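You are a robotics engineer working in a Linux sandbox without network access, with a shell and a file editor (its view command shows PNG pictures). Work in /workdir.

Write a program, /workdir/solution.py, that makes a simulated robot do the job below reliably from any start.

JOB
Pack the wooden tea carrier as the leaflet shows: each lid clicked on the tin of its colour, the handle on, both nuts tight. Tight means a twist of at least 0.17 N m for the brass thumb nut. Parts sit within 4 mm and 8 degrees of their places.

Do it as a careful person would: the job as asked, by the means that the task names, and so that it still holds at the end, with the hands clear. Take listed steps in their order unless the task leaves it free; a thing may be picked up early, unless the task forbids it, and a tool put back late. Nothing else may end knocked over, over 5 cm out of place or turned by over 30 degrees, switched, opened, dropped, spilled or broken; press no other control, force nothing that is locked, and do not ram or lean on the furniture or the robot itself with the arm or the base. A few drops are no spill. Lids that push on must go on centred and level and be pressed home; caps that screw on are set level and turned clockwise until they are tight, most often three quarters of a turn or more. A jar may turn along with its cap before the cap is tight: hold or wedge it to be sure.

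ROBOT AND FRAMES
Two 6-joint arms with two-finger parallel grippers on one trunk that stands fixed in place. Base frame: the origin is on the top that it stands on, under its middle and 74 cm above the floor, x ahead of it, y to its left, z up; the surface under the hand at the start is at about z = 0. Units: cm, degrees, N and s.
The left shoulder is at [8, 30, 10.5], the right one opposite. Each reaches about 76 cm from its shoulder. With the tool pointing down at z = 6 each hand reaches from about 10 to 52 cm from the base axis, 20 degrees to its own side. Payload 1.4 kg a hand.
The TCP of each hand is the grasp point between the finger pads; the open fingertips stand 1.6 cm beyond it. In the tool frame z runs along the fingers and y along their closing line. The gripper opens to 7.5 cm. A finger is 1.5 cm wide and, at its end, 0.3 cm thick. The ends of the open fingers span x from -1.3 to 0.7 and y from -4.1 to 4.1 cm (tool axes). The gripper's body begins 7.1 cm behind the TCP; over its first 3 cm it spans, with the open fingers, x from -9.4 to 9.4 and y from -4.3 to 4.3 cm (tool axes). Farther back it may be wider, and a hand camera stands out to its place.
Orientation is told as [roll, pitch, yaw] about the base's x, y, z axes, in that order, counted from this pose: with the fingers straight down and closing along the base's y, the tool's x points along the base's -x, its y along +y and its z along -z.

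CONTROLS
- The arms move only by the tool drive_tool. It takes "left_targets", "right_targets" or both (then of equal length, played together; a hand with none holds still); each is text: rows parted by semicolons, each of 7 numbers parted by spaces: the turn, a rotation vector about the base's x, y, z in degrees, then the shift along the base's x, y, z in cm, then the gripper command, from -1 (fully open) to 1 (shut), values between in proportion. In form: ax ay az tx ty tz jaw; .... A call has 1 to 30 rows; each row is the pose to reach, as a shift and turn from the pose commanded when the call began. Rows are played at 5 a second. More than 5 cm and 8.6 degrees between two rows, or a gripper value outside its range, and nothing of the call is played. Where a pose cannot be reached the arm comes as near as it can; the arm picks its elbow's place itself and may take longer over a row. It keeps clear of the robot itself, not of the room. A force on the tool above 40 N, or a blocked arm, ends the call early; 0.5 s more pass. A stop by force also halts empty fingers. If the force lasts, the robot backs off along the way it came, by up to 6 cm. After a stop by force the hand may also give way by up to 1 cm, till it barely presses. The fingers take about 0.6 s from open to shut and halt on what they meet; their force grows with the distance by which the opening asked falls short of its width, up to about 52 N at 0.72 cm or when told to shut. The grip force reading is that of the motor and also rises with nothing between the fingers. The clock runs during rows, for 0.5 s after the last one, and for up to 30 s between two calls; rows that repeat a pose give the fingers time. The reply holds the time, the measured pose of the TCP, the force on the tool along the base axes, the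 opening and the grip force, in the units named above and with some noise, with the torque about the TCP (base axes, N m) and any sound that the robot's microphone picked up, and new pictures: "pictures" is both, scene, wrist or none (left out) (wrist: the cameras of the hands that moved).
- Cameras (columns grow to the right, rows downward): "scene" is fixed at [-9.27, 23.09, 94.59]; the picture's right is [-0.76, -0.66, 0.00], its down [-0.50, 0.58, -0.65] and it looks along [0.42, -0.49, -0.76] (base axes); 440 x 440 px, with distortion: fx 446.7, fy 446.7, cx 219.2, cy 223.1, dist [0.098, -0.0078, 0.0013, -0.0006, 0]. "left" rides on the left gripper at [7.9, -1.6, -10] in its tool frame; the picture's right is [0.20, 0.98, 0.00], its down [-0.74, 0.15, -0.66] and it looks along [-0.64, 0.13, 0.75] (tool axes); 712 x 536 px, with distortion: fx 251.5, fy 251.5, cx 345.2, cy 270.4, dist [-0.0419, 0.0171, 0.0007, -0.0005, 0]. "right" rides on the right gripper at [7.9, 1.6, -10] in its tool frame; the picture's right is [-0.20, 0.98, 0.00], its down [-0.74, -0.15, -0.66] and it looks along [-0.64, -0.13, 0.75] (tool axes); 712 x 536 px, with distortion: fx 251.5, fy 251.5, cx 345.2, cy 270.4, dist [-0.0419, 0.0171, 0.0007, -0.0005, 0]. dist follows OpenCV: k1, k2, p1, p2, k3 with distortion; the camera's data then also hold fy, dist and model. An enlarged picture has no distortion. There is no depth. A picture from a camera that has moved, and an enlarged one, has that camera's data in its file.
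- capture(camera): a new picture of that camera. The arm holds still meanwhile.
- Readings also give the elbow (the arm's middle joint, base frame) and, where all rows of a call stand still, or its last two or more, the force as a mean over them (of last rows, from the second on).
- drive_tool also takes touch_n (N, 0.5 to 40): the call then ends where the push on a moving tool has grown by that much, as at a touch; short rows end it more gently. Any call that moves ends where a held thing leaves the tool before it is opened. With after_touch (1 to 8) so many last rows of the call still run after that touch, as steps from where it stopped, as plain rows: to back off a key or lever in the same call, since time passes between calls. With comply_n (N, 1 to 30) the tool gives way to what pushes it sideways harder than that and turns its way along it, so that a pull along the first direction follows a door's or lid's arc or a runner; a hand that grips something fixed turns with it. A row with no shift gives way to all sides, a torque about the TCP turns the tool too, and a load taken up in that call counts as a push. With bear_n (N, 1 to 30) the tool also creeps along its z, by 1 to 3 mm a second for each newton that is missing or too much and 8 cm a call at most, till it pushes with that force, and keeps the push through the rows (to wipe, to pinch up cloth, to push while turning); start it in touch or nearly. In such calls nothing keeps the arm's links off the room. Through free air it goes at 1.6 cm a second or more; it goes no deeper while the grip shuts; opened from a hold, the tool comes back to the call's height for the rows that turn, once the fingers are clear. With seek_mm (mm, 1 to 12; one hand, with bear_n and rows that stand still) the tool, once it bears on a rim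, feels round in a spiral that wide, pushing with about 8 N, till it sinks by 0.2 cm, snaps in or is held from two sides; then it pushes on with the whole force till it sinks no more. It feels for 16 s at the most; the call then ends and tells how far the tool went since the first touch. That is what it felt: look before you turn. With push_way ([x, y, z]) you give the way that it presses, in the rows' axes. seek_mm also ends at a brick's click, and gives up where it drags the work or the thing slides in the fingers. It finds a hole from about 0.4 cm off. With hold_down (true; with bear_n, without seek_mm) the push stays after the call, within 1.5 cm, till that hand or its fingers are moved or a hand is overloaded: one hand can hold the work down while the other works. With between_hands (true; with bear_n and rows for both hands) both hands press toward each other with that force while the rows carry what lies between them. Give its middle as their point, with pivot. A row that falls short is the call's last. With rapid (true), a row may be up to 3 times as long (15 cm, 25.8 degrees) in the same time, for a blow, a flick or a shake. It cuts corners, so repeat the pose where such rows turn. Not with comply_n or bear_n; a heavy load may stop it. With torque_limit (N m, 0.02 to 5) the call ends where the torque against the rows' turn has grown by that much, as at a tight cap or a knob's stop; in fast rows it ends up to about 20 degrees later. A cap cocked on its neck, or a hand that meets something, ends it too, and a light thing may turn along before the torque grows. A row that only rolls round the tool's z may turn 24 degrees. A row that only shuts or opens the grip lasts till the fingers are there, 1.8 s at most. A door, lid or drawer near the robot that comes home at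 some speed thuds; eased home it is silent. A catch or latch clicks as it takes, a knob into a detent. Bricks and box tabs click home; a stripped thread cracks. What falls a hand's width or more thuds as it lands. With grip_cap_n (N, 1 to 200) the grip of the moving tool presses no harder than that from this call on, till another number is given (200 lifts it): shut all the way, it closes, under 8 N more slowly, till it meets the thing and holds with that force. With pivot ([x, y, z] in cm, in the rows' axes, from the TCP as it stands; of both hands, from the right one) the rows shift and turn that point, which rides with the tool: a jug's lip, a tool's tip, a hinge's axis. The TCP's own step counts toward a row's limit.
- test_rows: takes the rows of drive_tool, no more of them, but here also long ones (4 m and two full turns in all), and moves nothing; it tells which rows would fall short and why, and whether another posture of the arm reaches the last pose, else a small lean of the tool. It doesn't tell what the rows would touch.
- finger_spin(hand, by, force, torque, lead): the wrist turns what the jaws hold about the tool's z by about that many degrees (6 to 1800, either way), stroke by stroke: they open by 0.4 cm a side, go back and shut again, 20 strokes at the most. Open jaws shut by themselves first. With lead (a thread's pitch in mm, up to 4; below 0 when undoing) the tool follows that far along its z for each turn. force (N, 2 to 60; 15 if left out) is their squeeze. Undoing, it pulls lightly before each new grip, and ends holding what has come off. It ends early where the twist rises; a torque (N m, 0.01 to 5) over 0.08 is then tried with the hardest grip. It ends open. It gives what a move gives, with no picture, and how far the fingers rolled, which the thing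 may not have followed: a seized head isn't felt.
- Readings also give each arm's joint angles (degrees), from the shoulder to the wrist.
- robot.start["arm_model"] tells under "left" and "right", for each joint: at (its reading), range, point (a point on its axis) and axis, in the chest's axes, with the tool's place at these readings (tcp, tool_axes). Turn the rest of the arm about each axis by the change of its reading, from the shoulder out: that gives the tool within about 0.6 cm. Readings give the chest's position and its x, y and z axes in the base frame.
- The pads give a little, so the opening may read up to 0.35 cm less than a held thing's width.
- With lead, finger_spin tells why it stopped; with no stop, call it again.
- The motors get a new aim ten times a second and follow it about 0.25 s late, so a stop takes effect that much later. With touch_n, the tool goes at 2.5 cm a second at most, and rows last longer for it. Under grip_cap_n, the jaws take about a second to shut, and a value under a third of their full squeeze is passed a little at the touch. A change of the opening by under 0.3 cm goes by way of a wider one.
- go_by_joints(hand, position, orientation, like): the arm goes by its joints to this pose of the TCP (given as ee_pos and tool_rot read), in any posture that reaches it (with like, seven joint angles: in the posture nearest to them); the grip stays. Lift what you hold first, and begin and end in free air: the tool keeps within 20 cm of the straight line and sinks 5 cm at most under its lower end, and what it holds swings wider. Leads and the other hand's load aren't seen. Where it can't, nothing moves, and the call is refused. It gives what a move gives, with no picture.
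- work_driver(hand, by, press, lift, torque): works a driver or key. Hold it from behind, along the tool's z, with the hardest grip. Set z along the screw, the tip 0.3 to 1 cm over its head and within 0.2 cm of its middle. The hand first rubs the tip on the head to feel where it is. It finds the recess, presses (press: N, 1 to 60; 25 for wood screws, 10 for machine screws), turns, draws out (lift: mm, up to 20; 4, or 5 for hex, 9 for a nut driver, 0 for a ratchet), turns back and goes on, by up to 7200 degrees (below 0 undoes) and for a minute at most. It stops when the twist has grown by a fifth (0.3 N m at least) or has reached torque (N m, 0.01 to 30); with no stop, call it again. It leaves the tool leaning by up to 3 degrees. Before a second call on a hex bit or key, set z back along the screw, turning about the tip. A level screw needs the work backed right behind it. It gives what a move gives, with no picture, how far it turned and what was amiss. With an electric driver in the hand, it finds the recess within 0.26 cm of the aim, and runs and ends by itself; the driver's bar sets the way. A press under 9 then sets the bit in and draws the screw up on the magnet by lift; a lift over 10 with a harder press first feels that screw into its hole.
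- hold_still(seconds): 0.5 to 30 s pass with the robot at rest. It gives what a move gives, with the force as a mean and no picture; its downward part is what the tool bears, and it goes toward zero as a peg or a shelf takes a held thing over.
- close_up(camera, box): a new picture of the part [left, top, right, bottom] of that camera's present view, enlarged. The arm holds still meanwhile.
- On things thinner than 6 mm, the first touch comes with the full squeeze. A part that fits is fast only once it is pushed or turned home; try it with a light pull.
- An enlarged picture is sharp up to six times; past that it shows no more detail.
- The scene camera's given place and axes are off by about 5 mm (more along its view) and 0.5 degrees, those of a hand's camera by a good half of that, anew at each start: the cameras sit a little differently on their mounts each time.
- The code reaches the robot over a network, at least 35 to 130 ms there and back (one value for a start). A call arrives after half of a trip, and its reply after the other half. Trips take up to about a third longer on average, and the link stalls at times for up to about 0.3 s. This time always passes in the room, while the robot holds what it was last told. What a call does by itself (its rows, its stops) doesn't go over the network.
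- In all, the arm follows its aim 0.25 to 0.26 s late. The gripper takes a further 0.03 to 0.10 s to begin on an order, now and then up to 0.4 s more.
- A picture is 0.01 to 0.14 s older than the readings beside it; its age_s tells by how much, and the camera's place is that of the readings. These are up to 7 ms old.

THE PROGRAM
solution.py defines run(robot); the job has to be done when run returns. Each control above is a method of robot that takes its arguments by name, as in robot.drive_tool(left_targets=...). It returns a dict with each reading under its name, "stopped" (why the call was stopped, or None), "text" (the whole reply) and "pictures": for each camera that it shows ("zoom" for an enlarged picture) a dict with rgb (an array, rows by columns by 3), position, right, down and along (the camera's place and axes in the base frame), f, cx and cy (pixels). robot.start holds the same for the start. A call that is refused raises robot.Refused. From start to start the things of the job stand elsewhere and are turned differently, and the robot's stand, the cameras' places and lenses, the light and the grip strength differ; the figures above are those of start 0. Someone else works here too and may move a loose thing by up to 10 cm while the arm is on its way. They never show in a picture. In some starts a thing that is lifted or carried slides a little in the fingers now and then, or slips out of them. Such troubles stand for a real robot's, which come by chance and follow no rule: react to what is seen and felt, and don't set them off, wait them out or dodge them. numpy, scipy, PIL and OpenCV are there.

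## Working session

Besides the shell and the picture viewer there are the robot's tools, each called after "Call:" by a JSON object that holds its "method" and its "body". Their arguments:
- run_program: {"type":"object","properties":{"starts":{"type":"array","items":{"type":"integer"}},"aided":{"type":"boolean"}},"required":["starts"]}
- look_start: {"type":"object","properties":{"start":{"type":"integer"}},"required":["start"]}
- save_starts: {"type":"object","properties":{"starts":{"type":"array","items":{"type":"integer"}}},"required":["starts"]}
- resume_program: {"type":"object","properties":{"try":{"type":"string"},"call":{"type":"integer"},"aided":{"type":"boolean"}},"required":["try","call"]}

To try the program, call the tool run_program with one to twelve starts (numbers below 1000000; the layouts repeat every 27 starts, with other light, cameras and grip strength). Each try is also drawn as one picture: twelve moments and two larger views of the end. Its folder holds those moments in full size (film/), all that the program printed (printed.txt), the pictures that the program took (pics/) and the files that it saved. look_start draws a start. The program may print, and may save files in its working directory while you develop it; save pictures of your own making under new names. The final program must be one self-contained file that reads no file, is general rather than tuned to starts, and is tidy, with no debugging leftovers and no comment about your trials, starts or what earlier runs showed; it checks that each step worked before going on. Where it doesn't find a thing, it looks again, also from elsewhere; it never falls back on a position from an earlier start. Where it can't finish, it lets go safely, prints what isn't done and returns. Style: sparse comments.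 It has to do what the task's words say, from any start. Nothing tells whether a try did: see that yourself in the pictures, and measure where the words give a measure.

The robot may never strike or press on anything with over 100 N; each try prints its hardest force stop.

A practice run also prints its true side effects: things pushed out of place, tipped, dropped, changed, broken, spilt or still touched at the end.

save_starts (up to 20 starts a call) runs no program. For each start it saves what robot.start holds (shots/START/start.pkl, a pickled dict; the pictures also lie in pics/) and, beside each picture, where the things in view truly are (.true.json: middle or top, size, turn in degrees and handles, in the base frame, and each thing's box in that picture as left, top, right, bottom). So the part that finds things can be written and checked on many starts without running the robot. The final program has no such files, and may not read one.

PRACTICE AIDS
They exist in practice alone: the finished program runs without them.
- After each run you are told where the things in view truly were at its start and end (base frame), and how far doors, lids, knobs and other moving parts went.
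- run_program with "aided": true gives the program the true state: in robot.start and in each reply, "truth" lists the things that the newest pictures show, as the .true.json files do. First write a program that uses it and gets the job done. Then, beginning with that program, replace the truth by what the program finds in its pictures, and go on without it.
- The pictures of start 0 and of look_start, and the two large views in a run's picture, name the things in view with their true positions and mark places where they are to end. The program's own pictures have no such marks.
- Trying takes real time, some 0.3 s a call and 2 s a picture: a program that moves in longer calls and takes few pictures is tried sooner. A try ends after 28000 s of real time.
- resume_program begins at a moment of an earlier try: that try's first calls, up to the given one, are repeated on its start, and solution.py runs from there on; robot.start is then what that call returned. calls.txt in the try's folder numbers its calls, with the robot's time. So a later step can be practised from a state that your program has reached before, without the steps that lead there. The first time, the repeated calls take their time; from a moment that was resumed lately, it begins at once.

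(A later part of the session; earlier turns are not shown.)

```bash
cd /workdir && cat src/a_kin.py src/f_plan.py src/h_arm.py
```

```text
"""Packs the tea carrier with the right arm, guided by its hand camera. Units: cm, degrees, N."""
import itertools

import cv2
import numpy as np
from scipy.spatial.transform import Rotation

# ---------------------------------------------------------------- geometry

X, Y, Z = np.eye(3)


def turn(axis, degrees):
    a = np.radians(np.asarray(degrees, float))
    i, j = (axis + 1) % 3, (axis + 2) % 3
    R = np.zeros(a.shape + (3, 3))
    R[..., axis, axis] = 1
    R[..., i, i] = R[..., j, j] = np.cos(a)
    R[..., j, i], R[..., i, j] = np.sin(a), -np.sin(a)
    return R


def rot(vector):
    return Rotation.from_rotvec(vector, degrees=True).as_matrix()


def rotvec(R):
    return Rotation.from_matrix(R).as_rotvec(degrees=True)


def pose(p=(0, 0, 0), R=np.eye(3)):
    p, R = np.asarray(p, float), np.asarray(R, float)
    T = np.zeros(np.broadcast_shapes(p.shape[:-1], R.shape[:-2]) + (4, 4))
    T[..., :3, :3], T[..., :3, 3], T[..., 3, 3] = R, p, 1
    return T


def inverse(T):
    return np.linalg.inv(T)


def apply(T, P):
    return np.asarray(P, float) @ np.swapaxes(T[..., :3, :3], -1, -2) + (T[..., None, :3, 3] if T.ndim > 2 else T[:3, 3])


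def shifted(T, d):
    return pose(T[..., :3, 3] + d, T[..., :3, :3])


def nudged(T, twist):
    return pose(T[:3, 3] + twist[:3], rot(twist[3:]) @ T[:3, :3])


def turned_about(T, point, R):
    return pose(point, R) @ pose(-point) @ T


def difference(A, B):
    return np.r_[A[:3, 3] - B[:3, 3], rotvec(A[:3, :3] @ B[:3, :3].T)]


def norm(v):
    return np.linalg.norm(v, axis=-1)


def unit(v):
    return v / (norm(v)[..., None] + 1e-12)


def heading(v):
    return np.degrees(np.arctan2(v[..., 1], v[..., 0]))


def wrap(a):
    return (a + 180) % 360 - 180


def tilt(T):
    return np.degrees(np.arccos(np.clip(T[..., 2, 2], -1, 1)))


def upright(T):
    """The rotation that stands T's z axis up by the shortest way."""
    axis = np.cross(T[:3, 2], Z)
    return rot(unit(axis) * tilt(T))


def ring(n):
    a = 2 * np.pi * (np.arange(n) + 0.5) / n
    return np.c_[np.cos(a), np.sin(a), np.zeros(n)]


# ---------------------------------------------------------------- the arm

DOWN = np.diag([-1.0, 1.0, -1.0])
ARM_AXIS = np.array([6.0, -30.0, 10.5])
SHOULDER, UPPER, FORE, WRIST, TOOL = 2.0, 26.4, np.array([24.5, 0, 6.0]), 7.4, np.array([4.4, 0, 16.63])
JOINT_LOW = np.array([-146.0, -86, 33, -86.5, 4, -116.5])
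JOINT_HIGH = np.array([171.0, 116, 173, 87.3, 176, 116.5])
JOINT_MARGIN = 0.3

# The arm's errors: joint offsets, camera mount, tilt and height of the base, link lengths, sag.
OFFSET, MOUNT, BASE, LINKS, SAG = slice(0, 6), slice(6, 12), slice(12, 15), slice(15, 17), slice(17, 22)
ERROR_SPREAD = np.array([1e-3, 2, 2, 3, 3, 3, .3, .3, .3, .3, .3, .3, .8, .8, .8, .2, .2, .6, .6, .6, .3, .3])
NO_ERRORS = np.zeros(len(ERROR_SPREAD))
JOINT_PLAY = np.array([.12, .08, .1, .12, .12, .15])


def forward(q, errors=NO_ERRORS):
    q = np.asarray(q, float)
    upper = np.sin(np.radians(q[..., 1]))
    fore = np.sin(np.radians(q[..., 1] + q[..., 2] - 14))
    lean = np.sin(np.radians(q[..., 1] + q[..., 2] + q[..., 3]))
    side = np.sin(np.radians(q[..., 4] - 90))
    s, zero = errors[SAG], 0 * upper
    q = q + errors[OFFSET] + np.stack([zero, s[0] * upper + s[1] * fore, s[2] * fore, s[3] * lean, s[4] * side, zero], -1)
    R = turn(0, errors[BASE][0]) @ turn(1, errors[BASE][1]) @ turn(2, q[..., 0])
    p = ARM_AXIS + errors[BASE][2] * Z + R @ (SHOULDER * X)
    R = R @ turn(1, q[..., 1])
    p = p + R @ ((UPPER + errors[LINKS][0]) * Z)
    R = R @ turn(1, q[..., 2] - 90)
    p = p + R @ (FORE + errors[LINKS][1] * X)
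    R = R @ turn(1, q[..., 3] - 90)
    p = p - R @ (WRIST * Z)
    R = R @ turn(0, 90 - q[..., 4]) @ turn(2, -q[..., 5]) @ DOWN
    return pose(p + R @ TOOL, R)


def nominal_joints(T):
    R = T[..., :3, :3]
    w = T[..., :3, 3] - R @ TOOL - ARM_AXIS
    q1 = heading(w)
    L = turn(2, -q1) @ R
    side = np.degrees(np.arcsin(np.clip(L[..., 1, 2], -1, 1)))
    lean = np.degrees(np.arctan2(L[..., 0, 2], -L[..., 2, 2]))
    q6 = -heading((turn(0, -side) @ turn(1, lean) @ L @ DOWN)[..., 0])
    u = norm(w[..., :2]) - SHOULDER - WRIST * np.sin(np.radians(lean))
    v = w[..., 2] + WRIST * np.cos(np.radians(lean))
    fore = norm(FORE)
    bend = np.arccos(np.clip((u * u + v * v - UPPER ** 2 - fore ** 2) / (2 * UPPER * fore), -1, 1))
    q2 = np.degrees(np.arctan2(u, v) - np.arctan2(fore * np.sin(bend), UPPER + fore * np.cos(bend)))
    q3 = np.degrees(bend + np.arctan2(FORE[2], FORE[0]))
    return np.stack([q1, q2, q3, 180 - lean - q2 - q3, 90 - side, q6], -1)


def joints_for(T, errors):
    """The joint readings at which the tool truly is at T."""
    q = nominal_joints(T)
    for _ in range(4):
        q = nominal_joints(T @ inverse(forward(q, errors)) @ forward(q))
    return q


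def joint_room(q):
    return np.minimum(q - JOINT_LOW, JOINT_HIGH - q).min(-1)


def eased(T, errors):
    """The poses T, leaned outward as far as the wrist needs to reach them, and that lean."""
    lean = 0.0
    for _ in range(3):
        q = joints_for(T, errors)
        more = np.maximum(q[..., 3] - JOINT_HIGH[3] + 2 * JOINT_MARGIN, 0) / 1.25
        facing = turn(2, q[..., 0])
        T = pose(T[..., :3, 3], facing @ turn(1, -more) @ np.swapaxes(facing, -1, -2) @ T[..., :3, :3])
        lean = lean + more
    return T, lean


def hand_pose(p, yaw, lean=0.0):
    return pose(p, turn(2, yaw) @ turn(1, -np.asarray(lean, float)) @ DOWN)


# ---------------------------------------------------------------- the hand

# Sections of a finger: z, least x, thickness beyond the closing face.
FINGER = np.array([[1.6, -0.45, 0.3], [0.8, -1.3, 0.45], [-1.2, -3.0, 0.9], [-3.2, -5.3, 1.95],
                   [-4.2, -6.9, 2.5], [-5.0, -9.4, 3.1], [-7.0, -9.4, 3.1]])
FINGER_FRONT = 0.7
FULL_OPENING = 7.5


def finger_corners(width, side):
    return np.array([[x, side * (width / 2 + y), z] for z, back, thick in FINGER
                     for x in (back, FINGER_FRONT) for y in (0, thick)])


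def box_corners(low, high):
    return np.array(list(itertools.product(*zip(low, high))), float)


def box_points(low, high, spacing):
    """Points on the faces of a box."""
    axes = [np.linspace(a, b, int(np.ceil((b - a) / spacing)) + 1) for a, b in zip(low, high)]
    P = np.array(list(itertools.product(*axes)))
    return P[((P == low) | (P == high))[:, np.array(low) != high].any(1)]


FINGER_SKIN = np.concatenate([
    box_points((np.interp(-z, -FINGER[:, 0], FINGER[:, 1]), 0, z),
               (FINGER_FRONT, np.interp(-z, -FINGER[:, 0], FINGER[:, 2]), z), 0.75)
    for z in np.arange(1.6, -7, -0.6)])
BODY_SKIN = np.concatenate([box_points((-9.4, -4.3, -9.4), (0.9, 4.3, -6.9), 1.3),
                            box_points((6.4, 0.1, -11.6), (9.4, 3.1, -8.6), 1.0),
                            box_points((0.9, 0, -11), (6.4, 2, -9.6), 1.5)])
LINK_RADIUS = 3.8


def hand_skin(width):
    finger = FINGER_SKIN + Y * width / 2
    return np.concatenate([finger, finger * [1, -1, 1], BODY_SKIN])


def link_points(q, tool):
    """Points along the middle of the upper arm, the forearm and the wrist."""
    out = turn(2, q[:, 0]) @ X
    a, b = np.radians(q[:, 1:2]), np.radians(q[:, 1:2] + q[:, 2:3] - 90)
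    shoulder = ARM_AXIS + SHOULDER * out
    elbow = shoulder + UPPER * (np.sin(a) * out + np.cos(a) * Z)
    wrist = elbow + (FORE[0] * np.cos(b) + FORE[2] * np.sin(b)) * out + (FORE[2] * np.cos(b) - FORE[0] * np.sin(b)) * Z
    hub, neck = np.swapaxes(apply(tool, [-TOOL, (-TOOL[0], 0, -12)]), 0, 1)
    spans = ((shoulder, elbow, 10), (elbow, wrist, 10), (wrist, hub, 3), (hub, neck, 2))
    return np.stack([a + (b - a) * (i + 1) / n for a, b, n in spans for i in range(n)], 1)


# ---------------------------------------------------------------- planning

HOVER, CRUISE_FLOOR, TIP_GAP, MOST_EASE = 16.5, 9.3, 0.22, 4.0
FIXTURES = [(Round([(6, 0, 0), (6, 7, 0), (4.5, 7.1, 0), (4.5, 95, 0)], shoulder=7), pose()),
            (Wall((0, 22, 0), -Y), pose())]


def gaps_to(P, obstacles, far=3.0):
    """The least distance of each row of points from the obstacles, up to far."""
    P = np.float32(P)
    best = np.full(len(P), far)
    low, high = P.min(1), P.max(1)
    for shape, T in obstacles:
        if np.isfinite(shape.reach):
            middle = apply(T, shape.height / 2 * Z)
            span = norm(T[:3, :2]) * shape.radius + abs(T[:3, 2]) * shape.height / 2 + far
            rows = ((low < middle + span) & (high > middle - span)).all(1)
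            if rows.any():
                Q = P[rows][:, (P[rows, :, 2] < middle[2] + span[2]).any(0)]
                local = (Q - np.float32(T[:3, 3])) @ np.float32(T[:3, :3])
                best[rows] = np.minimum(best[rows], shape.distance(local).min(1))
        else:
            best = np.minimum(best, shape.distance(P[:, ::2]).min(1))
    return best


def own_gap(tool, skin):
    """About how far the hand is from where the controller stops it, short of the arm's base and its plate."""
    x, y, z = np.moveaxis(np.float32(apply(tool, skin) - ARM_AXIS), -1, 0)
    dome = np.sqrt(x * x + y * y + np.maximum(z, 0) ** 2) - np.where(skin[:, 0] > 1, 6.0, 6.9)
    plate = corner_gap(corner_gap(abs(x) - 3.2, abs(y) - 9.2), z + 6.5) - 2
    return np.minimum(dome, plate).min(1)


class Planner:
    """Plans for one state of the hand: its opening, the skin of what it holds and what is in its way."""

    def __init__(self, scene, arm, without, width, load=np.zeros((0, 3))):
        self.errors, self.obstacles, self.clutter = scene.cal.errors, scene.obstacles(without), scene.clutter
        self.arm, self.width, self.skin, self.load = arm, width, hand_skin(width), load

    def solve(self, T):
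        q = joints_for(T, self.errors)
        return q, (joint_room(q) > JOINT_MARGIN) & (norm((forward(q, self.errors) - T)[..., :3, 3]) < 0.03)

    def clearance(self, q, slack=0.0):
        """The least gap of arm, hand and load in each posture; the load's counts as wider by slack."""
        tool = forward(q, self.errors)
        gaps = [gaps_to(apply(tool, self.skin), self.obstacles), own_gap(tool, self.skin[::2]) + 0.3,
                apply(tool, BODY_SKIN[-80:])[..., 2].min(1),
                gaps_to(link_points(q, tool), self.obstacles, LINK_RADIUS + 3) - LINK_RADIUS]
        if len(self.load) and np.isfinite(slack).all():
            gaps.append(gaps_to(apply(tool, self.load), self.obstacles) + slack)
        return np.min(gaps, 0)

    def leaned(self, T, pivot):
        """The joints for these poses, each leaned outward about its pivot as little as the wrist needs."""
        lean = np.arange(0, 46, 1.0)
        hub = T[:, :3, 3] - T[:, :3, :3] @ TOOL - ARM_AXIS
        facing = turn(2, heading(hub))[:, None]
        R = facing @ turn(1, -lean) @ np.swapaxes(facing, -1, -2)
        arm = (R @ (T[:, :3, 3] - pivot)[:, None, :, None])[..., 0]
        q, ok = self.solve(pose(pivot[:, None] + arm, R @ T[:, None, :3, :3]))
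        first = ok.argmax(1)
        return q[np.arange(len(T)), first], ok.any(1), lean[first]

    def rise(self, T, depth=0.0):
        """A path from T, depth deep in a seat, up to the cruising height, as straight as may be, and its cost."""
        height = max(HOVER - T[2, 3], 0.01)
        lift = np.linspace(0, height, int(height / 0.8) + 2)
        out = unit((T[:3, 3] - ARM_AXIS) * [1, 1, 0])
        best = (None, np.inf)
        for drift, straight in ((0, 0), (-0.4, 3), (0.4, 3), (-0.9, 3), (0.9, 3), (-1.0, 7), (1.0, 7), (-1.6, 2.5)):
            poses = shifted(np.repeat(T[None], len(lift), 0), lift[:, None] * Z + drift * np.maximum(lift - straight, 0)[:, None] * out)
            q, ok, lean = self.leaned(poses, poses[:, :3, 3])
            if ok.all():
                gaps = self.clearance(q, np.maximum(1.3 + depth - lift, 0))
                wanted = np.minimum(gaps[0] + 0.15 * lift, 1.3)
                cost = 8 * np.maximum(wanted - gaps, 0).max() + lean.max() / 18 + abs(drift) / 2
                best = min(best, (q, cost if gaps.min() > min(gaps[0] - 0.1, 0.1) else np.inf), key=lambda option: option[1])
                if best[1] < 0.5:
                    break
        return best

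    def cross(self, a, b):
        """A path between two raised postures that stays above all low things, and its clearance."""
        t = np.linspace(0, 1, int(norm((b - a) * [1, 1, 1, 0.5, 0.5, 0.3]) / 2.5) + 8)[:, None]
        bump = np.sin(np.pi / 2 * np.minimum(1, 4 * np.minimum(t, 1 - t)))
        best = (np.inf,)
        for back, up in sorted(itertools.product((0, 5, 11, -6, -13), (0, 5, 10, 17)), key=lambda o: abs(o[0]) + o[1]):
            if (abs(back) + up) / 25 > best[0]:
                break
            q = a + t * (b - a) + bump * np.array([0, -back, -up, back + up, 0, 0])
            q = np.clip(q, np.minimum(JOINT_LOW, np.minimum(a, b)), np.maximum(JOINT_HIGH - JOINT_MARGIN, np.maximum(a, b)))
            lowest = apply(forward(q, self.errors), np.r_[self.skin[::4], self.load])[..., 2].min(1)
            gaps = np.minimum(self.clearance(q), lowest - min(CRUISE_FLOOR, lowest[0], lowest[-1]) + 2)
            wanted = np.minimum(np.minimum(gaps[0] + 10 * t, gaps[-1] + 10 * (1 - t))[:, 0], 2.0)
            best = min(best, (4 * np.maximum(wanted - gaps, 0).max() + (abs(back) + up) / 25, q, gaps.min()), key=lambda option: option[0])
        return best[1:]

    def rate(self, T, depth, roll):
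        """Costs of working at the poses T, which must be reached straight from above."""
        q, ok = self.solve(eased(T, self.errors)[0])
        raised, lean = eased(shifted(T, (depth + 0.4) * Z), self.errors)
        above, high = self.solve(raised)
        ok &= high & (abs(q[:, 5]) < roll) & (lean < MOST_EASE)
        gaps, free = np.full(len(T), -9.0), np.zeros(len(T))
        if ok.any():
            gaps[ok] = self.clearance(q[ok], np.inf)
            free[ok] = gaps_to(apply(T[ok], self.skin[::2]), self.clutter, 1.0)
        spare = np.minimum(joint_room(q), joint_room(above))
        cost = (5 * np.maximum(1.1 - gaps, 0) ** 2 + 0.2 * (3 - gaps) + 0.8 * (1 - free)
                + 0.2 * np.maximum(2.5 - spare, 0) + (q[:, 5] / 160) ** 2 + lean)
        return np.where(gaps > 0.1, cost, np.inf)

    def allowed(self, path):
        """Close to the arm's own base, the controller has the last word."""
        return own_gap(forward(path), self.skin[::2]).min() > 2.5 or self.arm.reaches(path[::-1], self.width)

    def choose(self, T, depth, roll=113):
        """The best of these working poses: its cost, the pose and the path up from it."""
        cost, best = self.rate(T, depth, roll), (np.inf, None, None)
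        for i in np.argsort(cost)[:6]:
            if cost[i] >= best[0]:
                break
            path, penalty = self.rise(T[i], depth)
            if path is None or not self.allowed(path):
                continue
            best = min(best, (cost[i] + penalty, T[i], path), key=lambda option: option[0])
            if penalty < 1.2:
                break
        return best


def grip_for(kind, lean):
    """The tool's pose in the frame of a part that it holds; the fingertips stay above the part's foot."""
    R = hand_pose(np.zeros(3), 0, lean)[:3, :3]
    tips = ((FINGER_SKIN - kind.pad) @ R[2]).min()
    return pose([0 if kind.circle else -2.8, 0, max(kind.height, TIP_GAP - tips)] - R @ kind.pad, R)


def spun(T, yaws):
    return T @ pose(R=turn(2, np.array(yaws, float)))


# ---------------------------------------------------------------- moving

class Mishap(Exception):
    """A step went wrong and may be tried again."""


def jaw_for(width):
    return 1 - 2 * min(width / FULL_OPENING, 1)


def rows_for(poses, origin, jaw):
    steps = [difference(T, origin) for T in poses]
    return ";".join(" ".join(f"{x:.3f}" for x in (*step[3:], *step[:3], jaw)) for step in steps)


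class Arm:
    def __init__(self, robot, scene):
        self.robot, self.scene = robot, scene
        model = robot.start["arm_model"]["right"]
        tool = pose(np.add(model["tcp"], robot.start["chest position"]), np.transpose(model["tool_axes"]))
        self.mount = inverse(tool) @ camera_pose(robot.start["pictures"]["right"])
        self.jaw, self.snapped = -1.0, False
        self.take(robot.start)

    def take(self, reply):
        R = Rotation.from_euler("xyz", reply["right_tool_rot"], degrees=True).as_matrix()
        self.read = pose(reply["right_ee_pos"], R @ DOWN)
        self.q = nominal_joints(self.read)
        self.width, self.stopped = reply["right_grip_width"], reply.get("stopped")
        self.force, self.torque = np.array(reply["right_force"]), np.array(reply["right_wrist_torque"])
        self.snapped |= "snap" in reply.get("text", "")
        self.reply = reply  #DBG

    @property
    def tool(self):
        return forward(self.q, self.scene.cal.errors)

    def joints(self, T):
        errors = self.scene.cal.errors
        return np.clip(joints_for(eased(T, errors)[0], errors), JOINT_LOW, JOINT_HIGH)

    def drive(self, poses, **options):
        """Plays poses of the readings' frame; each is sent as a step from where the tool is read to be."""
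        origin = self.read
        for part in np.array_split(poses, (len(poses) + 29) // 30):
            self.take(self.robot.drive_tool(right_targets=rows_for(part, origin, self.jaw), **options))
            if self.stopped:
                break
            origin = part[-1]

    def reaches(self, path, width):
        """Whether the controller would let the hand down along this path, with a little to spare."""
        poses = forward(np.r_[np.linspace(self.q, path[0], 5)[1:], path[::-4][::-1]])
        poses = shifted(poses, 0.3 * unit(ARM_AXIS - poses[:, :3, 3]))
        return "body" not in self.robot.test_rows(right_targets=rows_for(poses, self.read, jaw_for(width)))["text"]

    def follow(self, *legs, rest=1, **options):
        """Moves through legs of (joint path, cm a row), easing into and out of each."""
        poses, q = [], self.q
        for path, step in legs:
            path = np.vstack([q, path])
            knots = np.arange(len(path))
            fine = np.linspace(0, knots[-1], 8 * len(path) + 30)
            Q = np.array([np.interp(fine, knots, column) for column in path.T]).T
            T = forward(Q)
            turns = norm(rotvec(T[1:, :3, :3] @ np.swapaxes(T[:-1, :3, :3], 1, 2)))
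            along = np.r_[0, np.cumsum(np.maximum(norm(np.diff(T[:, :3, 3], axis=0)), turns / 2.1) + 1e-9)]
            count = int(1.3 * along[-1] / step) + 1
            pace = np.minimum(1, np.minimum(np.arange(count) + 1, count - np.arange(count)) / 2.5)
            while along[-1] * pace.max() / pace.sum() > step:
                pace = np.insert(pace, len(pace) // 2, pace.max())
            marks = along[-1] * np.cumsum(pace) / pace.sum()
            poses += list(forward(np.array([np.interp(marks, along, column) for column in Q.T]).T))
            q = path[-1]
        self.drive(poses + poses[-1:] * rest, **options)

    def line(self, T):
        """The joint path of a straight move to T."""
        now = self.tool
        gap = difference(T, now)
        return self.joints(np.array([nudged(now, gap * s) for s in np.linspace(0, 1, int(norm(gap[:3])) + 2)[1:]]))

    def swing(self, centre, angle, roll=103):
        """The joint path that turns the tool about the upright through centre, as far as the wrist rolls."""
        angles = np.linspace(0, angle, int(abs(angle) / 4) + 2)[1:]
        q = self.joints(shifted(turned_about(self.tool, centre, turn(2, angles)), THREAD * angles[:, None] / 360 * Z))
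        return q[np.logical_and.accumulate(-np.sign(angle) * q[:, 5] < roll)]

    def step(self, shift, pace=1.0):
        self.follow((self.line(shifted(self.tool, shift)), pace), rest=0)

    def settle(self, T, points, tolerance):
        """Nudges the tool to T until the points that ride with it are in place; the joints stick and slip."""
        goal = forward(self.joints(T), self.scene.cal.errors)
        T = shifted(goal, (apply(T, points) - apply(goal, points)).mean(0))
        for _ in range(7):
            gaps = apply(T, points) - apply(self.tool, points)
            gap = gaps.mean(0)
            note("      settle", gap, round(norm(difference(T, self.tool)[3:]), 1))  #DBG
            if norm(difference(T, self.tool)[3:]) > 0.7 or norm((gaps - gap)[:, :2]).max() > tolerance:
                self.follow((self.line(T), 1.0), rest=0)
            elif norm(gap[:2]) > tolerance or abs(gap[2]) > 0.1:
                self.step(gap)
            else:
                break
            if self.stopped:
                break

    def open(self, width):
        self.jaw = jaw_for(width)
        self.drive([self.read])

    def shut(self, force):
        self.jaw = 1.0
        self.drive([self.read], grip_cap_n=force)

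    def look(self):
        picture = self.robot.capture(camera="right")["pictures"]["right"]
        return View(picture, self.mount, self.width).place(self.scene.cal.errors)
```

```bash
cd /workdir && cat src/g_scene.py src/e_find.py src/c_shapes.py; cat devtail.py
```

```text
# ---------------------------------------------------------------- what is where

class Thing:
    def __init__(self, kind, colour):
        self.kind, self.shape, self.colour = KINDS[kind], KINDS[kind].shape, colour
        self.name = f"{colour} {kind}" if kind in ("tin", "lid") else kind
        self.place, self.seat, self.last, self.done, self.mishaps = None, None, None, False, 0

    def lose(self, near):
        self.place, self.seat, self.last = None, None, np.array(near)


class Scene:
    """The things of the job. A loose one has a place on the table, a packed one a seat in the carrier's frame."""

    def __init__(self):
        self.cal = Calibration()
        self.things = [Thing(kind, colour) for kind, colours in (
            ("tin", TIN_SEATS), ("lid", TIN_SEATS), ("glass", ["yellow"] * len(SEATS["glass"])),
            ("infuser", ["black"]), ("handle", [None]), ("nut", ["yellow"] * 2)) for colour in colours]
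        self.walls, self.clutter = [], []

    def of(self, kind):
        return [thing for thing in self.things if thing.kind.name == kind]

    def pose_of(self, thing):
        return thing.place if thing.seat is None else self.cal.carrier @ thing.seat

    def parts(self, without=()):
        return [(t.shape, self.pose_of(t)) for t in self.things if t not in without and self.pose_of(t) is not None]

    def solids(self, without=()):
        return self.parts(without) + posts(self.cal.carrier)

    def obstacles(self, without=()):
        return self.solids(without) + [(CARRIER, self.cal.carrier)] + FIXTURES + self.walls

    def blockers(self, without=()):
        return [(shape, T) for shape, T in self.solids(without) if shape is not GLASS] + [(CARRIER, self.cal.carrier)]

    def free_seats(self, thing):
        seats = [pose((*spot, thing.kind.level)) for spot in SEATS.get(thing.kind.name) or [TIN_SEATS[thing.colour]]]
        taken = [other.seat[:2, 3] for other in self.of(thing.kind.name) if other.seat is not None and other is not thing]
        return [seat for seat in seats if all(norm(seat[:2, 3] - spot) > 1 for spot in taken)]

    def loose(self):
        return [thing for thing in self.things if thing.seat is None and thing.place is not None]

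    def missing(self):
        return [thing for thing in self.things if self.pose_of(thing) is None]

    def search(self, views, wanted, area=TABLE):
        """Gives places to those of the wanted things that stand in the views."""
        grid = Grid(*area, 0.2)
        for kind in dict.fromkeys(thing.kind for thing in wanted):
            things = [thing for thing in wanted if thing.kind is kind]
            solids = self.solids() + [(CARRIER, self.cal.carrier)] + FIXTURES + self.walls[:1]
            if kind.circle:
                P = ring_peaks(views, grid, *kind.circle)
                P = P[gaps_to(P[:, None] + 0.6 * Z, solids) > 0.7 * min(kind.shape.radius, 2)] if len(P) else P
                starts = [pose(p) for p in P[:2 * len(things) + 4]]
            else:
                starts = [carrier_pose(guess_board(views, BAR, light_wood, solids))]
            finds = [examine(views, kind, T, 0.3 if kind.circle else 0.6, self.blockers()) for T in starts]
            for support, T, colour in sorted(finds, key=lambda find: -find[0]):
                note("   cand", kind.name, T[:2, 3], round(support, 2), colour)  #DBG
                thing = next((t for t in things if t.place is None and t.colour == colour), None)
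                if thing and support > 0.6 and gaps_to(T[None, None, :3, 3] + 0.6 * Z, self.solids())[0] > 0.7:
                    thing.place = T
                    for wall, _ in self.walls[1:]:
                        wall.point[1] = min(wall.point[1], T[1, 3] - 7)

    def bound(self, views):
        """Takes the room as free only a little beyond the things, and notes what else lies on the table."""
        right = min(T[1, 3] for _, T in self.solids())
        self.walls[1:] = [(Wall((0, right - 9.5, 0), Y), pose())]
        self.clutter = [(Clutter(views, self.solids() + [(CARRIER, self.cal.carrier)]), pose())]


# ---------------------------------------------------------------- finding things

HUES = {"red": 29, "yellow": 79, "green": 157, "blue": -117}


class Kind:
    """How one kind of part is recognised and held."""

    def __init__(self, name, shape, circle, wall, top, height, pad, force, level, rim, leans=True):
        self.name, self.shape = name, shape
        self.circle, self.wall, self.top = circle, wall, top
        self.height, self.pad, self.force, self.leans = height, np.array(pad), force, leans
        self.level, self.rim = level, rim - level
        self.width = 2 * (shape.radius if circle else shape.half[1])
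        self.yaws = np.arange(0, 360, 7.5 if circle else 180)


KINDS = {kind.name: kind for kind in (
    Kind("infuser", INFUSER, (0.69, 7.3), (6.6, 7.1), 0.5, 5.1, (-0.1, 0, 0), 20, POCKET_FLOOR, DECK),
    Kind("glass", GLASS, (2.3, 7.5), (7.35,), 0, 7.0, (-0.1, 0, 0), 20, POCKET_FLOOR, DECK),
    Kind("tin", TIN, (2.2, 5.6), (0.8, 1.3, 4.2, 4.6), 0, 4.7, (-0.1, 0, 0), 25, POCKET_FLOOR, DECK),
    Kind("lid", LID, (2.55, 1.0), (0.6,), 2.4, 0.6, (0.05, 0, 1.15), 30, 5.8, 6.42),
    Kind("handle", BAR, None, (), 0, 0.7, (0, 0, 1.1), 45, 10.82, 12.9, leans=False),
    Kind("nut", NUT, (1.17, 1.0), (0.4, 0.8), 1.0, 0.75, (0, 0, 1.1), 45, 12.14, 12.9, leans=False))}


def ring_peaks(views, grid, radius, z):
    """Places where the views agree on a level circle of this size and height, the best first."""
    field = np.zeros((3,) + grid.size[::-1], np.float32)
    for view in views:
        image, valid = view.plane(grid, z)
        xx, yy, xy = gradients(image)
        distance = cv2.resize(np.float32(norm(grid.knots + z * Z - view.eye)), grid.size)
        weight = cv2.erode(valid, None) * np.minimum(1, 28 / distance) ** 3 * max(view.eye[2] - z, 1) / distance
        edge = weight / (xx + yy + 0.03 ** 2)
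        field += np.stack([weight, edge * (xx - yy), edge * 2 * xy])
    offsets = grid.offsets(radius + 0.6)
    band, angle = np.exp(-0.5 * ((norm(offsets) - radius) / 0.15) ** 2), 2 * np.radians(heading(offsets))
    seen, a, b = (convolve(f, k * band / band.sum()) for f, k in zip(field, (1, np.cos(angle), np.sin(angle))))
    score = (a + b) / (seen + 0.15)
    peak = (score >= cv2.dilate(score, np.ones((9, 9)))) & (score > 0.15)
    return grid.points[peak][np.argsort(-score[peak])]


def gradients(image):
    level = 8 * (cv2.transform(image, np.full((1, 3), 1 / 3)) + 25)
    gx, gy = cv2.Sobel(image, cv2.CV_32F, 1, 0), cv2.Sobel(image, cv2.CV_32F, 0, 1)
    return [cv2.transform(a * b, np.ones((1, 3))) / level ** 2 for a, b in ((gx, gx), (gy, gy), (gx, gy))]


def tints(view, kind, T):
    """Log colours on a round part's wall and top, against the table's."""
    u, shape = ring(24), kind.shape
    eye = apply(inverse(T), view.eye)
    P = [shape.radius_at(z) * u + z * Z for z in kind.wall]
    P = [p[(unit(eye - p) * u).sum(1) > 0.2] for p in P]
    P = apply(T, np.concatenate(P + [share * kind.top * u + shape.height * Z for share in (0.4, 0.8) if kind.top]))
    if len(P) == 0:
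        return np.zeros((0, 3))
    return np.log((view.sample(view.smooth, view.project(P)) + 3) / view.table_colour())[view.shows(P)]


def chroma(logs):
    return np.stack([logs[..., 0] - logs[..., 1], (logs[..., 0] + logs[..., 1]) / 2 - logs[..., 2]], -1)


def colour_name(logs, kind):
    if len(logs) < 6:
        return None
    if kind.name == "infuser":
        return "black" if np.percentile(logs.mean(1), 35) < -0.7 else None
    c = chroma(logs)
    c = np.median(c[norm(c) >= np.median(norm(c))], 0)
    return min(HUES, key=lambda name: abs(wrap(heading(c) - HUES[name]))) if norm(c) > 0.17 else None


def standing(shift, spin=0.01):
    return spread(shift, shift, 0.1, 0.3, 0.3, spin)


def share_seen(view, shape, T, blockers):
    skin = apply(T, shape.skin()[::3])
    return np.mean(view.shows(skin) & ~hidden(skin, view.eye, blockers))


def examine(views, kind, T, shift=0.3, blockers=()):
    """Fits a part near T in the views that show it best: support, pose and colour."""
    shares = [share_seen(view, kind.shape, T, blockers) for view in views]
    order = sorted(range(len(views)), key=lambda i: -shares[i] ** 3 / norm(views[i].eye - T[:3, 3]))
    views = [views[i] for i in order[:3] if shares[i] > 0.4]
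    if not views:
        return 0.0, T, None
    cov = standing(shift, 0.01 if kind.circle else 3)
    fits = [Fit([view], kind.shape, T, cov, 0.2 + shift, blockers) for view in views]
    support = np.array([fit.support for fit in fits])
    weight = support ** 6 / np.array([norm(view.eye - T[:3, 3]) for view in views]) ** 2 + 1e-12
    twist = weight @ np.array([difference(fit.pose, T) for fit in fits]) / weight.sum()
    logs = [tints(view, kind, fit.pose) for view, fit in zip(views, fits) if kind.circle]
    return (np.sort(support)[-2:].mean(), nudged(T, twist * [1, 1, 0, 0, 0, 1]),
            colour_name(np.concatenate(logs), kind) if logs else None)


def point_cloud(views):
    """Points triangulated from features that two views share."""
    rays, looks, points = [], [], [np.zeros((0, 3))]
    for view in views:
        grey = cv2.cvtColor(view.rgb, cv2.COLOR_RGB2GRAY)
        keys, look = cv2.SIFT_create(1200, contrastThreshold=0.02).detectAndCompute(grey, np.uint8(view.hand_mask() < 0.5))
        K = np.array([[view.f, 0, view.centre[0]], [0, view.f, view.centre[1]], [0, 0, 1]])
        xy = cv2.undistortPoints(np.float32([key.pt for key in keys])[:, None] - 0.25, K, np.float64(view.dist))[:, 0]
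        rays.append(unit(np.c_[xy, np.ones(len(xy))] @ view.camera[:3, :3].T))
        looks.append(unit(np.sqrt(look)))
    for i, j in itertools.combinations(range(len(views)), 2):
        base = views[j].eye - views[i].eye
        like = np.where(abs(unit(np.cross(base, rays[i])) @ rays[j].T) < 0.012, looks[i] @ looks[j].T, 0)
        partner = like.argmax(1)
        good = (like.max(1) > 0.88) & (like.argmax(0)[partner] == np.arange(len(like)))
        a, b = rays[i][good], rays[j][partner[good]]
        cosine = (a * b).sum(1)
        depth = (a @ base - cosine * (b @ base)) / (1 - cosine ** 2 + 1e-9)
        points.append((views[i].eye + depth[:, None] * a)[(depth > 20) & (depth < 80) & (cosine < 0.992)])
    return np.concatenate(points)


class Wall:
    reach = np.inf

    def __init__(self, point, normal):
        self.point, self.normal = np.array(point, float), np.array(normal, float)

    def distance(self, P):
        return (P - self.point) @ self.normal

    def hides(self, P, eye, margin):
        return np.zeros(len(P), bool)


def find_leaflet(views):
    """The plane of the leaflet that leans at the back of the table, or None."""
    P = point_cloud(views)
    P = P[(P[:, 2] > 3) & (norm(P[:, :2] - ARM_AXIS[:2]) > 35)]
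    if len(P) < 40:
        return None
    a, b, c = P[np.random.default_rng(0).integers(len(P), size=(3, 600))]
    normals = unit(np.cross(b - a, c - a))
    near = (abs(P @ normals.T - (a * normals).sum(1)) < 0.6) & (abs(normals[:, 2]) < 0.7) & (norm(normals) > 0.5)
    inside = near[:, near.sum(0).argmax()]
    for _ in range(3):
        middle = P[inside].mean(0)
        normal = np.linalg.svd(P[inside] - middle, full_matrices=False)[2][2]
        inside = abs((P - middle) @ normal) < 0.7
    normal *= np.sign((ARM_AXIS - middle) @ normal)
    return Wall(middle + 0.3 * normal, normal) if inside.sum() >= 40 else None


class Clutter:
    """Whatever lies on the table besides the known things: places where no view shows bare table."""
    reach, height = np.inf, 3.0

    def __init__(self, views, known):
        self.grid = grid = Grid(*TABLE, 0.4)
        bare = np.zeros(grid.size[::-1], bool)
        for view in views:
            image, valid = view.plane(grid, 0)
            logs = np.log((image + 3) / view.table_colour())
            xx, yy, _ = gradients(image)
            plain = (valid > 0) & (xx + yy < 0.045 ** 2) & (norm(chroma(logs)) < 0.13) & (logs[..., 1] > -0.9)
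            plain &= norm(grid.points - view.eye) < 2.6 * view.eye[2]
            bare |= cv2.morphologyEx(np.uint8(plain), cv2.MORPH_OPEN, np.ones((6, 6))) > 0
        for shape, T in known:
            if np.isfinite(shape.reach):
                bare |= shape.distance(apply(inverse(T), grid.points + shape.height / 2 * Z)) < 2.2
        taken = cv2.morphologyEx(np.uint8(~bare), cv2.MORPH_OPEN, np.ones((5, 5)))
        self.gap = cv2.distanceTransform(1 - taken, cv2.DIST_L2, 5) * grid.cell

    def distance(self, P):
        index = np.clip(((P[..., :2] - self.grid.low) / self.grid.cell).round().astype(int), 0, np.array(self.grid.size) - 1)
        return corner_gap(self.gap[index[..., 1], index[..., 0]], P[..., 2] - self.height)

    def hides(self, P, eye, margin):
        return np.zeros(len(P), bool)
# ---------------------------------------------------------------- the parts

class Round:
    """A turned part. Its outline runs from the foot up as (r, z, weight of a line seen there)."""

    def __init__(self, outline, sides=1.0, foot=1.0, shoulder=None):
        self.outline = np.array(outline, float)
        self.sides, self.foot = sides, foot
        self.radius, self.height = self.outline[:, 0].max(), self.outline[-1, 1]
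        self.reach = np.hypot(self.radius, self.height)
        self.columns = [(self.radius, shoulder or self.height)]
        if shoulder:
            self.columns.append((self.outline[self.outline[:, 1] > shoulder, 0].max(), self.height))

    def radius_at(self, z):
        return np.interp(z, self.outline[:, 1], self.outline[:, 0])

    def hides(self, P, eye, margin):
        z = np.linspace(0, self.height, int(self.height / 0.25) + 2)
        ray = eye - P
        share = (z - P[:, 2:]) / np.where(abs(ray[:, 2:]) < 1e-6, 1e-6, ray[:, 2:])
        r = norm(P[:, None, :2] + share[..., None] * ray[:, None, :2])
        return ((share > 0.004) & (share < 1) & (r < self.radius_at(z) + margin)).any(1)

    def edges(self, eye):
        r, z, line = self.outline.T
        normals = np.r_[[[0, -1]], unit(np.c_[np.diff(z), -np.diff(r)]), [[0, 1]]]
        u = ring(max(24, int(28 * self.radius)))
        parts = []
        for i in range(len(r)):
            P = r[i] * u + z[i] * Z
            below, above = (((n[0] * u + n[1] * Z) * (eye - P)).sum(1) > 0 for n in normals[i:i + 2])
            parts.append((P[below != above], np.cross(Z, u)[below != above], 0, self.foot if z[i] < 0.3 else 1.0))
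            if line[i]:
                parts.append((P[below & above], np.cross(Z, u)[below & above], 0, line[i]))
        for i, (out, up) in enumerate(normals[1:-1]):
            cosine = (r[i] - up / max(out, 1e-6) * (eye[2] - z[i])) / max(norm(eye[:2]), 1e-6)
            n = int(np.hypot(r[i + 1] - r[i], z[i + 1] - z[i]) / 0.25)
            if abs(cosine) < 1 and n:
                for side in (-1, 1):
                    d = turn(2, heading(eye) + side * np.degrees(np.arccos(cosine))) @ X
                    a, b = r[i] * d + z[i] * Z, r[i + 1] * d + z[i + 1] * Z
                    parts.append((a + (np.arange(n)[:, None] + 0.5) / n * (b - a), unit(b - a), 0, self.sides))
        edges = edge_set(parts)
        seen = ~self.hides(edges[0], eye, -0.04)
        return tuple(e[seen] for e in edges)

    def distance(self, P):
        r, z = np.hypot(P[..., 0], P[..., 1]), P[..., 2]
        return np.min([corner_gap(r - radius, np.maximum(-z, z - top)) for radius, top in self.columns], 0)

    def skin(self):
        return np.concatenate([radius * ring(20) + z * Z for radius, top in self.columns
                               for z in np.linspace(0, top, int(top / 1.2) + 2)] + [self.radius / 2 * ring(6)])


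def corner_gap(a, b):
    return np.hypot(np.maximum(a, 0), np.maximum(b, 0)) + np.minimum(np.maximum(a, b), 0)


def line_points(a, b, spacing=0.35):
    n = max(2, int(norm(b - a) / spacing))
    return a + (np.arange(n)[:, None] + 0.5) / n * (b - a)


class Board:
    """A rectangular board with round pockets (x, y, r); shade is 1 if it is darker than all around it, else 0."""

    def __init__(self, length, width, height, pockets, floor, shade):
        self.half, self.height = np.array([length / 2, width / 2]), height
        self.pockets, self.floor, self.shade = np.array(pockets), floor, shade
        self.radius = self.reach = norm(self.half)

    def hides(self, P, eye, margin):
        out = np.zeros(len(P), bool)
        for z in (0, self.height / 2, self.height):
            share = (z - P[:, 2:]) / (eye[2] - P[:, 2:])
            out |= (share[:, 0] > 0.004) & (abs(P[:, :2] + share * (eye - P)[:, :2]) < self.half + margin).all(1)
        return out

    def edges(self, eye):
        parts, top = [], self.height * Z
        corners = np.c_[np.array([[1, 1], [-1, 1], [-1, -1], [1, -1]]) * self.half, np.zeros(4)]
        for a, b in zip(corners, np.roll(corners, -1, 0)):
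            along = unit(b - a)
            facing = (eye - a) @ np.cross(along, Z) / eye[2]
            if facing < 0:
                parts.append((line_points(a, b) + top, along, self.shade, 1.0))
            elif facing > 0.2:
                parts += [(line_points(a, b) + top, along, -self.shade, 0.3),
                          (line_points(a, b), along, self.shade, 0.1 if self.shade else 0.6)]
        for x, y, r in self.pockets:
            u = ring(int(20 * r) + 16)
            rim, tangent = [x, y, self.height] + r * u, np.cross(Z, u)
            ray = rim - eye
            facing = (ray * u).sum(1) / -ray[:, 2]
            seen = (facing > 0.2) | (self.floor == 0)
            parts.append((rim[seen], tangent[seen], 1, 1.0))
            foot = rim - (self.height - self.floor) * Z
            through = foot + (eye - foot) * (self.height - self.floor) / (eye[2] - self.floor)
            seen = (facing > 0.25) & (norm(through[:, :2] - [x, y]) < r - 0.3)
            parts.append((foot[seen], tangent[seen], -1, 0.5))
        return edge_set(parts)

    def distance(self, P):
        flat = corner_gap(abs(P[..., 0]) - self.half[0], abs(P[..., 1]) - self.half[1])
        return corner_gap(flat, np.maximum(-P[..., 2], P[..., 2] - self.height))

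    def skin(self):
        return box_points((*-self.half, 0), (*self.half, self.height), 0.8)


PITCH, ROW, POST_X, DECK, POCKET_FLOOR, THREAD = 6.2, 4.1, 9.3, 2.5, 0.72, 0.1
SEATS = {"infuser": [(-PITCH / 2, 0)], "glass": [(i * PITCH, j * ROW) for i in (-2, -1, 0) for j in (-1, 1)],
         "handle": [(0, 0)], "nut": [(-POST_X, 0), (POST_X, 0)]}
TIN_SEATS = {"red": (PITCH, -ROW), "green": (2 * PITCH, -ROW), "blue": (PITCH, ROW), "yellow": (2 * PITCH, ROW)}
CARRIER = Board(31.6, 14.8, DECK, [(*s, 2.036) for s in SEATS["glass"]] + [(*s, 2.435) for s in TIN_SEATS.values()]
                + [(*SEATS["infuser"][0], 1.341)], POCKET_FLOOR, shade=1)
POST = Round([(0.61, DECK, 0), (0.61, 10.75, 0.5), (0.29, 10.76, 0), (0.29, 12.75, 0), (0.19, 12.85, 0.3)],
             foot=0, shoulder=10.75)
GLASS = Round([(1.75, 0, 0), (1.89, 0.25, 0), (1.935, 1.6, 0), (1.71, 4.1, 0), (2.0, 5.8, 0), (2.26, 7.03, 1),
               (2.35, 7.63, 1)], sides=0.6, foot=0.6)
TIN = Round([(2.35, 0, 0), (2.35, 5.0, 1), (2.25, 5.01, 0), (2.24, 5.55, 0), (2.17, 5.7, 0.6)])
LID = Round([(2.6, 0, 0), (2.6, 1.04, 0.3), (2.5, 1.19, 0.3)])
INFUSER = Round([(1.26, 0, 0), (1.26, 5.52, 0.6), (0.98, 5.8, 0), (0.69, 5.81, 1), (0.69, 7.62, 0), (0.55, 7.78, 0)],
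                shoulder=5.8)
NUT = Round([(1.23, 0, 0), (1.22, 1.05, 0.4), (1.04, 1.31, 0.6)])
BAR = Board(21.6, 2.4, 1.3, [(-POST_X, 0, 0.38), (POST_X, 0, 0.38)], 0, shade=0)


# ================================================================ dev only
import pickle, time, traceback
np.set_printoptions(precision=2, suppress=True, linewidth=200)
_T0 = time.process_time()
_OUT = []


def note(*a):
    _OUT.append(" ".join(str(x) for x in a))


_CKPT, _BASE = [], [0]


def checkpoint(job):
    sc = job.scene
    _CKPT.append(dict(call=_BASE[0] + len(job.arm.robot.log) - 1, state=sc.cal.state.copy(), cov=sc.cal.cov.copy(), mount=job.arm.mount,
        things=[{k: v for k, v in vars(t).items() if k not in ("kind", "shape")} for t in sc.things],
        walls=[(w.point, w.normal) for w, _ in sc.walls], gap=np.uint8(np.clip(sc.clutter[0][0].gap * 20, 0, 255)), jaw=job.arm.jaw,
        held=job.held and sc.things.index(job.held), grip=job.grip, done=sum(t.done for t in sc.things)))
    note("CHECKPOINT", len(_CKPT) - 1, "call", _CKPT[-1]["call"], "done", _CKPT[-1]["done"])


def restore(robot, c):
    job = Job.__new__(Job); sc = job.scene = Scene(); arm = job.arm = Arm.__new__(Arm)
    sc.cal.state, sc.cal.cov = c["state"], c["cov"]
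    for t, d in zip(sc.things, c["things"]): vars(t).update(d)
    sc.walls = [(Wall(*w), pose()) for w in c["walls"]]
    cl = Clutter.__new__(Clutter); cl.grid, cl.gap = Grid(*TABLE, 0.4), np.float32(c["gap"]) / 20; sc.clutter = [(cl, pose())]
    job.held, job.grip = (None if c["held"] is None else sc.things[c["held"]]), c["grip"]
    arm.robot, arm.scene, arm.mount, arm.jaw, arm.snapped = robot, sc, c["mount"], c["jaw"], False
    arm.take(robot.hold_still(seconds=0.5)); _BASE[0] = c["call"]
    robot.log[0]["mount"] = c["mount"]
    return job


class Recorder:
    def __init__(self, robot):
        self.robot, self.log, self.start, self.Refused = robot, [], robot.start, robot.Refused
        self.shots = 0
        self.keep(robot.start, "start", {})

    def keep(self, rep, name, kw):
        e = {k: v for k, v in rep.items() if k != "pictures"}
        e["pictures"] = {c: {k: v for k, v in d.items() if k != "rgb"} for c, d in (rep.get("pictures") or {}).items()}
        for c, d in (rep.get("pictures") or {}).items():
            if c in ("right", "zoom"):
                d["number"] = "#%d" % self.shots
                self.shots += 1
        e.update(call=len(self.log), name=name, kw=kw)
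        self.log.append(e)
        lines = [l for l in rep.get("text", "").split("\n") if not l.startswith(("left_", "right_", "time_s", "chest", "right joints"))]
        if lines and name not in ("start", "capture", "close_up", "test_rows") or rep.get("stopped"):
            note("   >> call", e["call"], name, "t", rep.get("time_s"), rep.get("right_ee_pos"), rep.get("right_force"), "|", " / ".join(lines).replace("the force on the tool changed by as much as was asked; the commanded pose now lies on the row's line, as far along as the tool got", "TOUCH"))
        return rep

    def __getattr__(self, name):
        return lambda **kw: self.keep(getattr(self.robot, name)(**kw), name, kw)


_run = run


def run(robot):
    rec = Recorder(robot)
    try:
        _run(rec)
    except BaseException:
        note(traceback.format_exc())
        print(traceback.format_exc()[-200:])
    finally:
        pickle.dump(_CKPT, open("ckpt.pkl", "wb"))
        pickle.dump(rec.log, open("log.pkl", "wb"))
        open("notes.txt", "w").write("\n".join(_OUT) + "\n")
        print("calls", len(rec.log), "shots", rec.shots, "cpu", round(time.process_time() - _T0))
```

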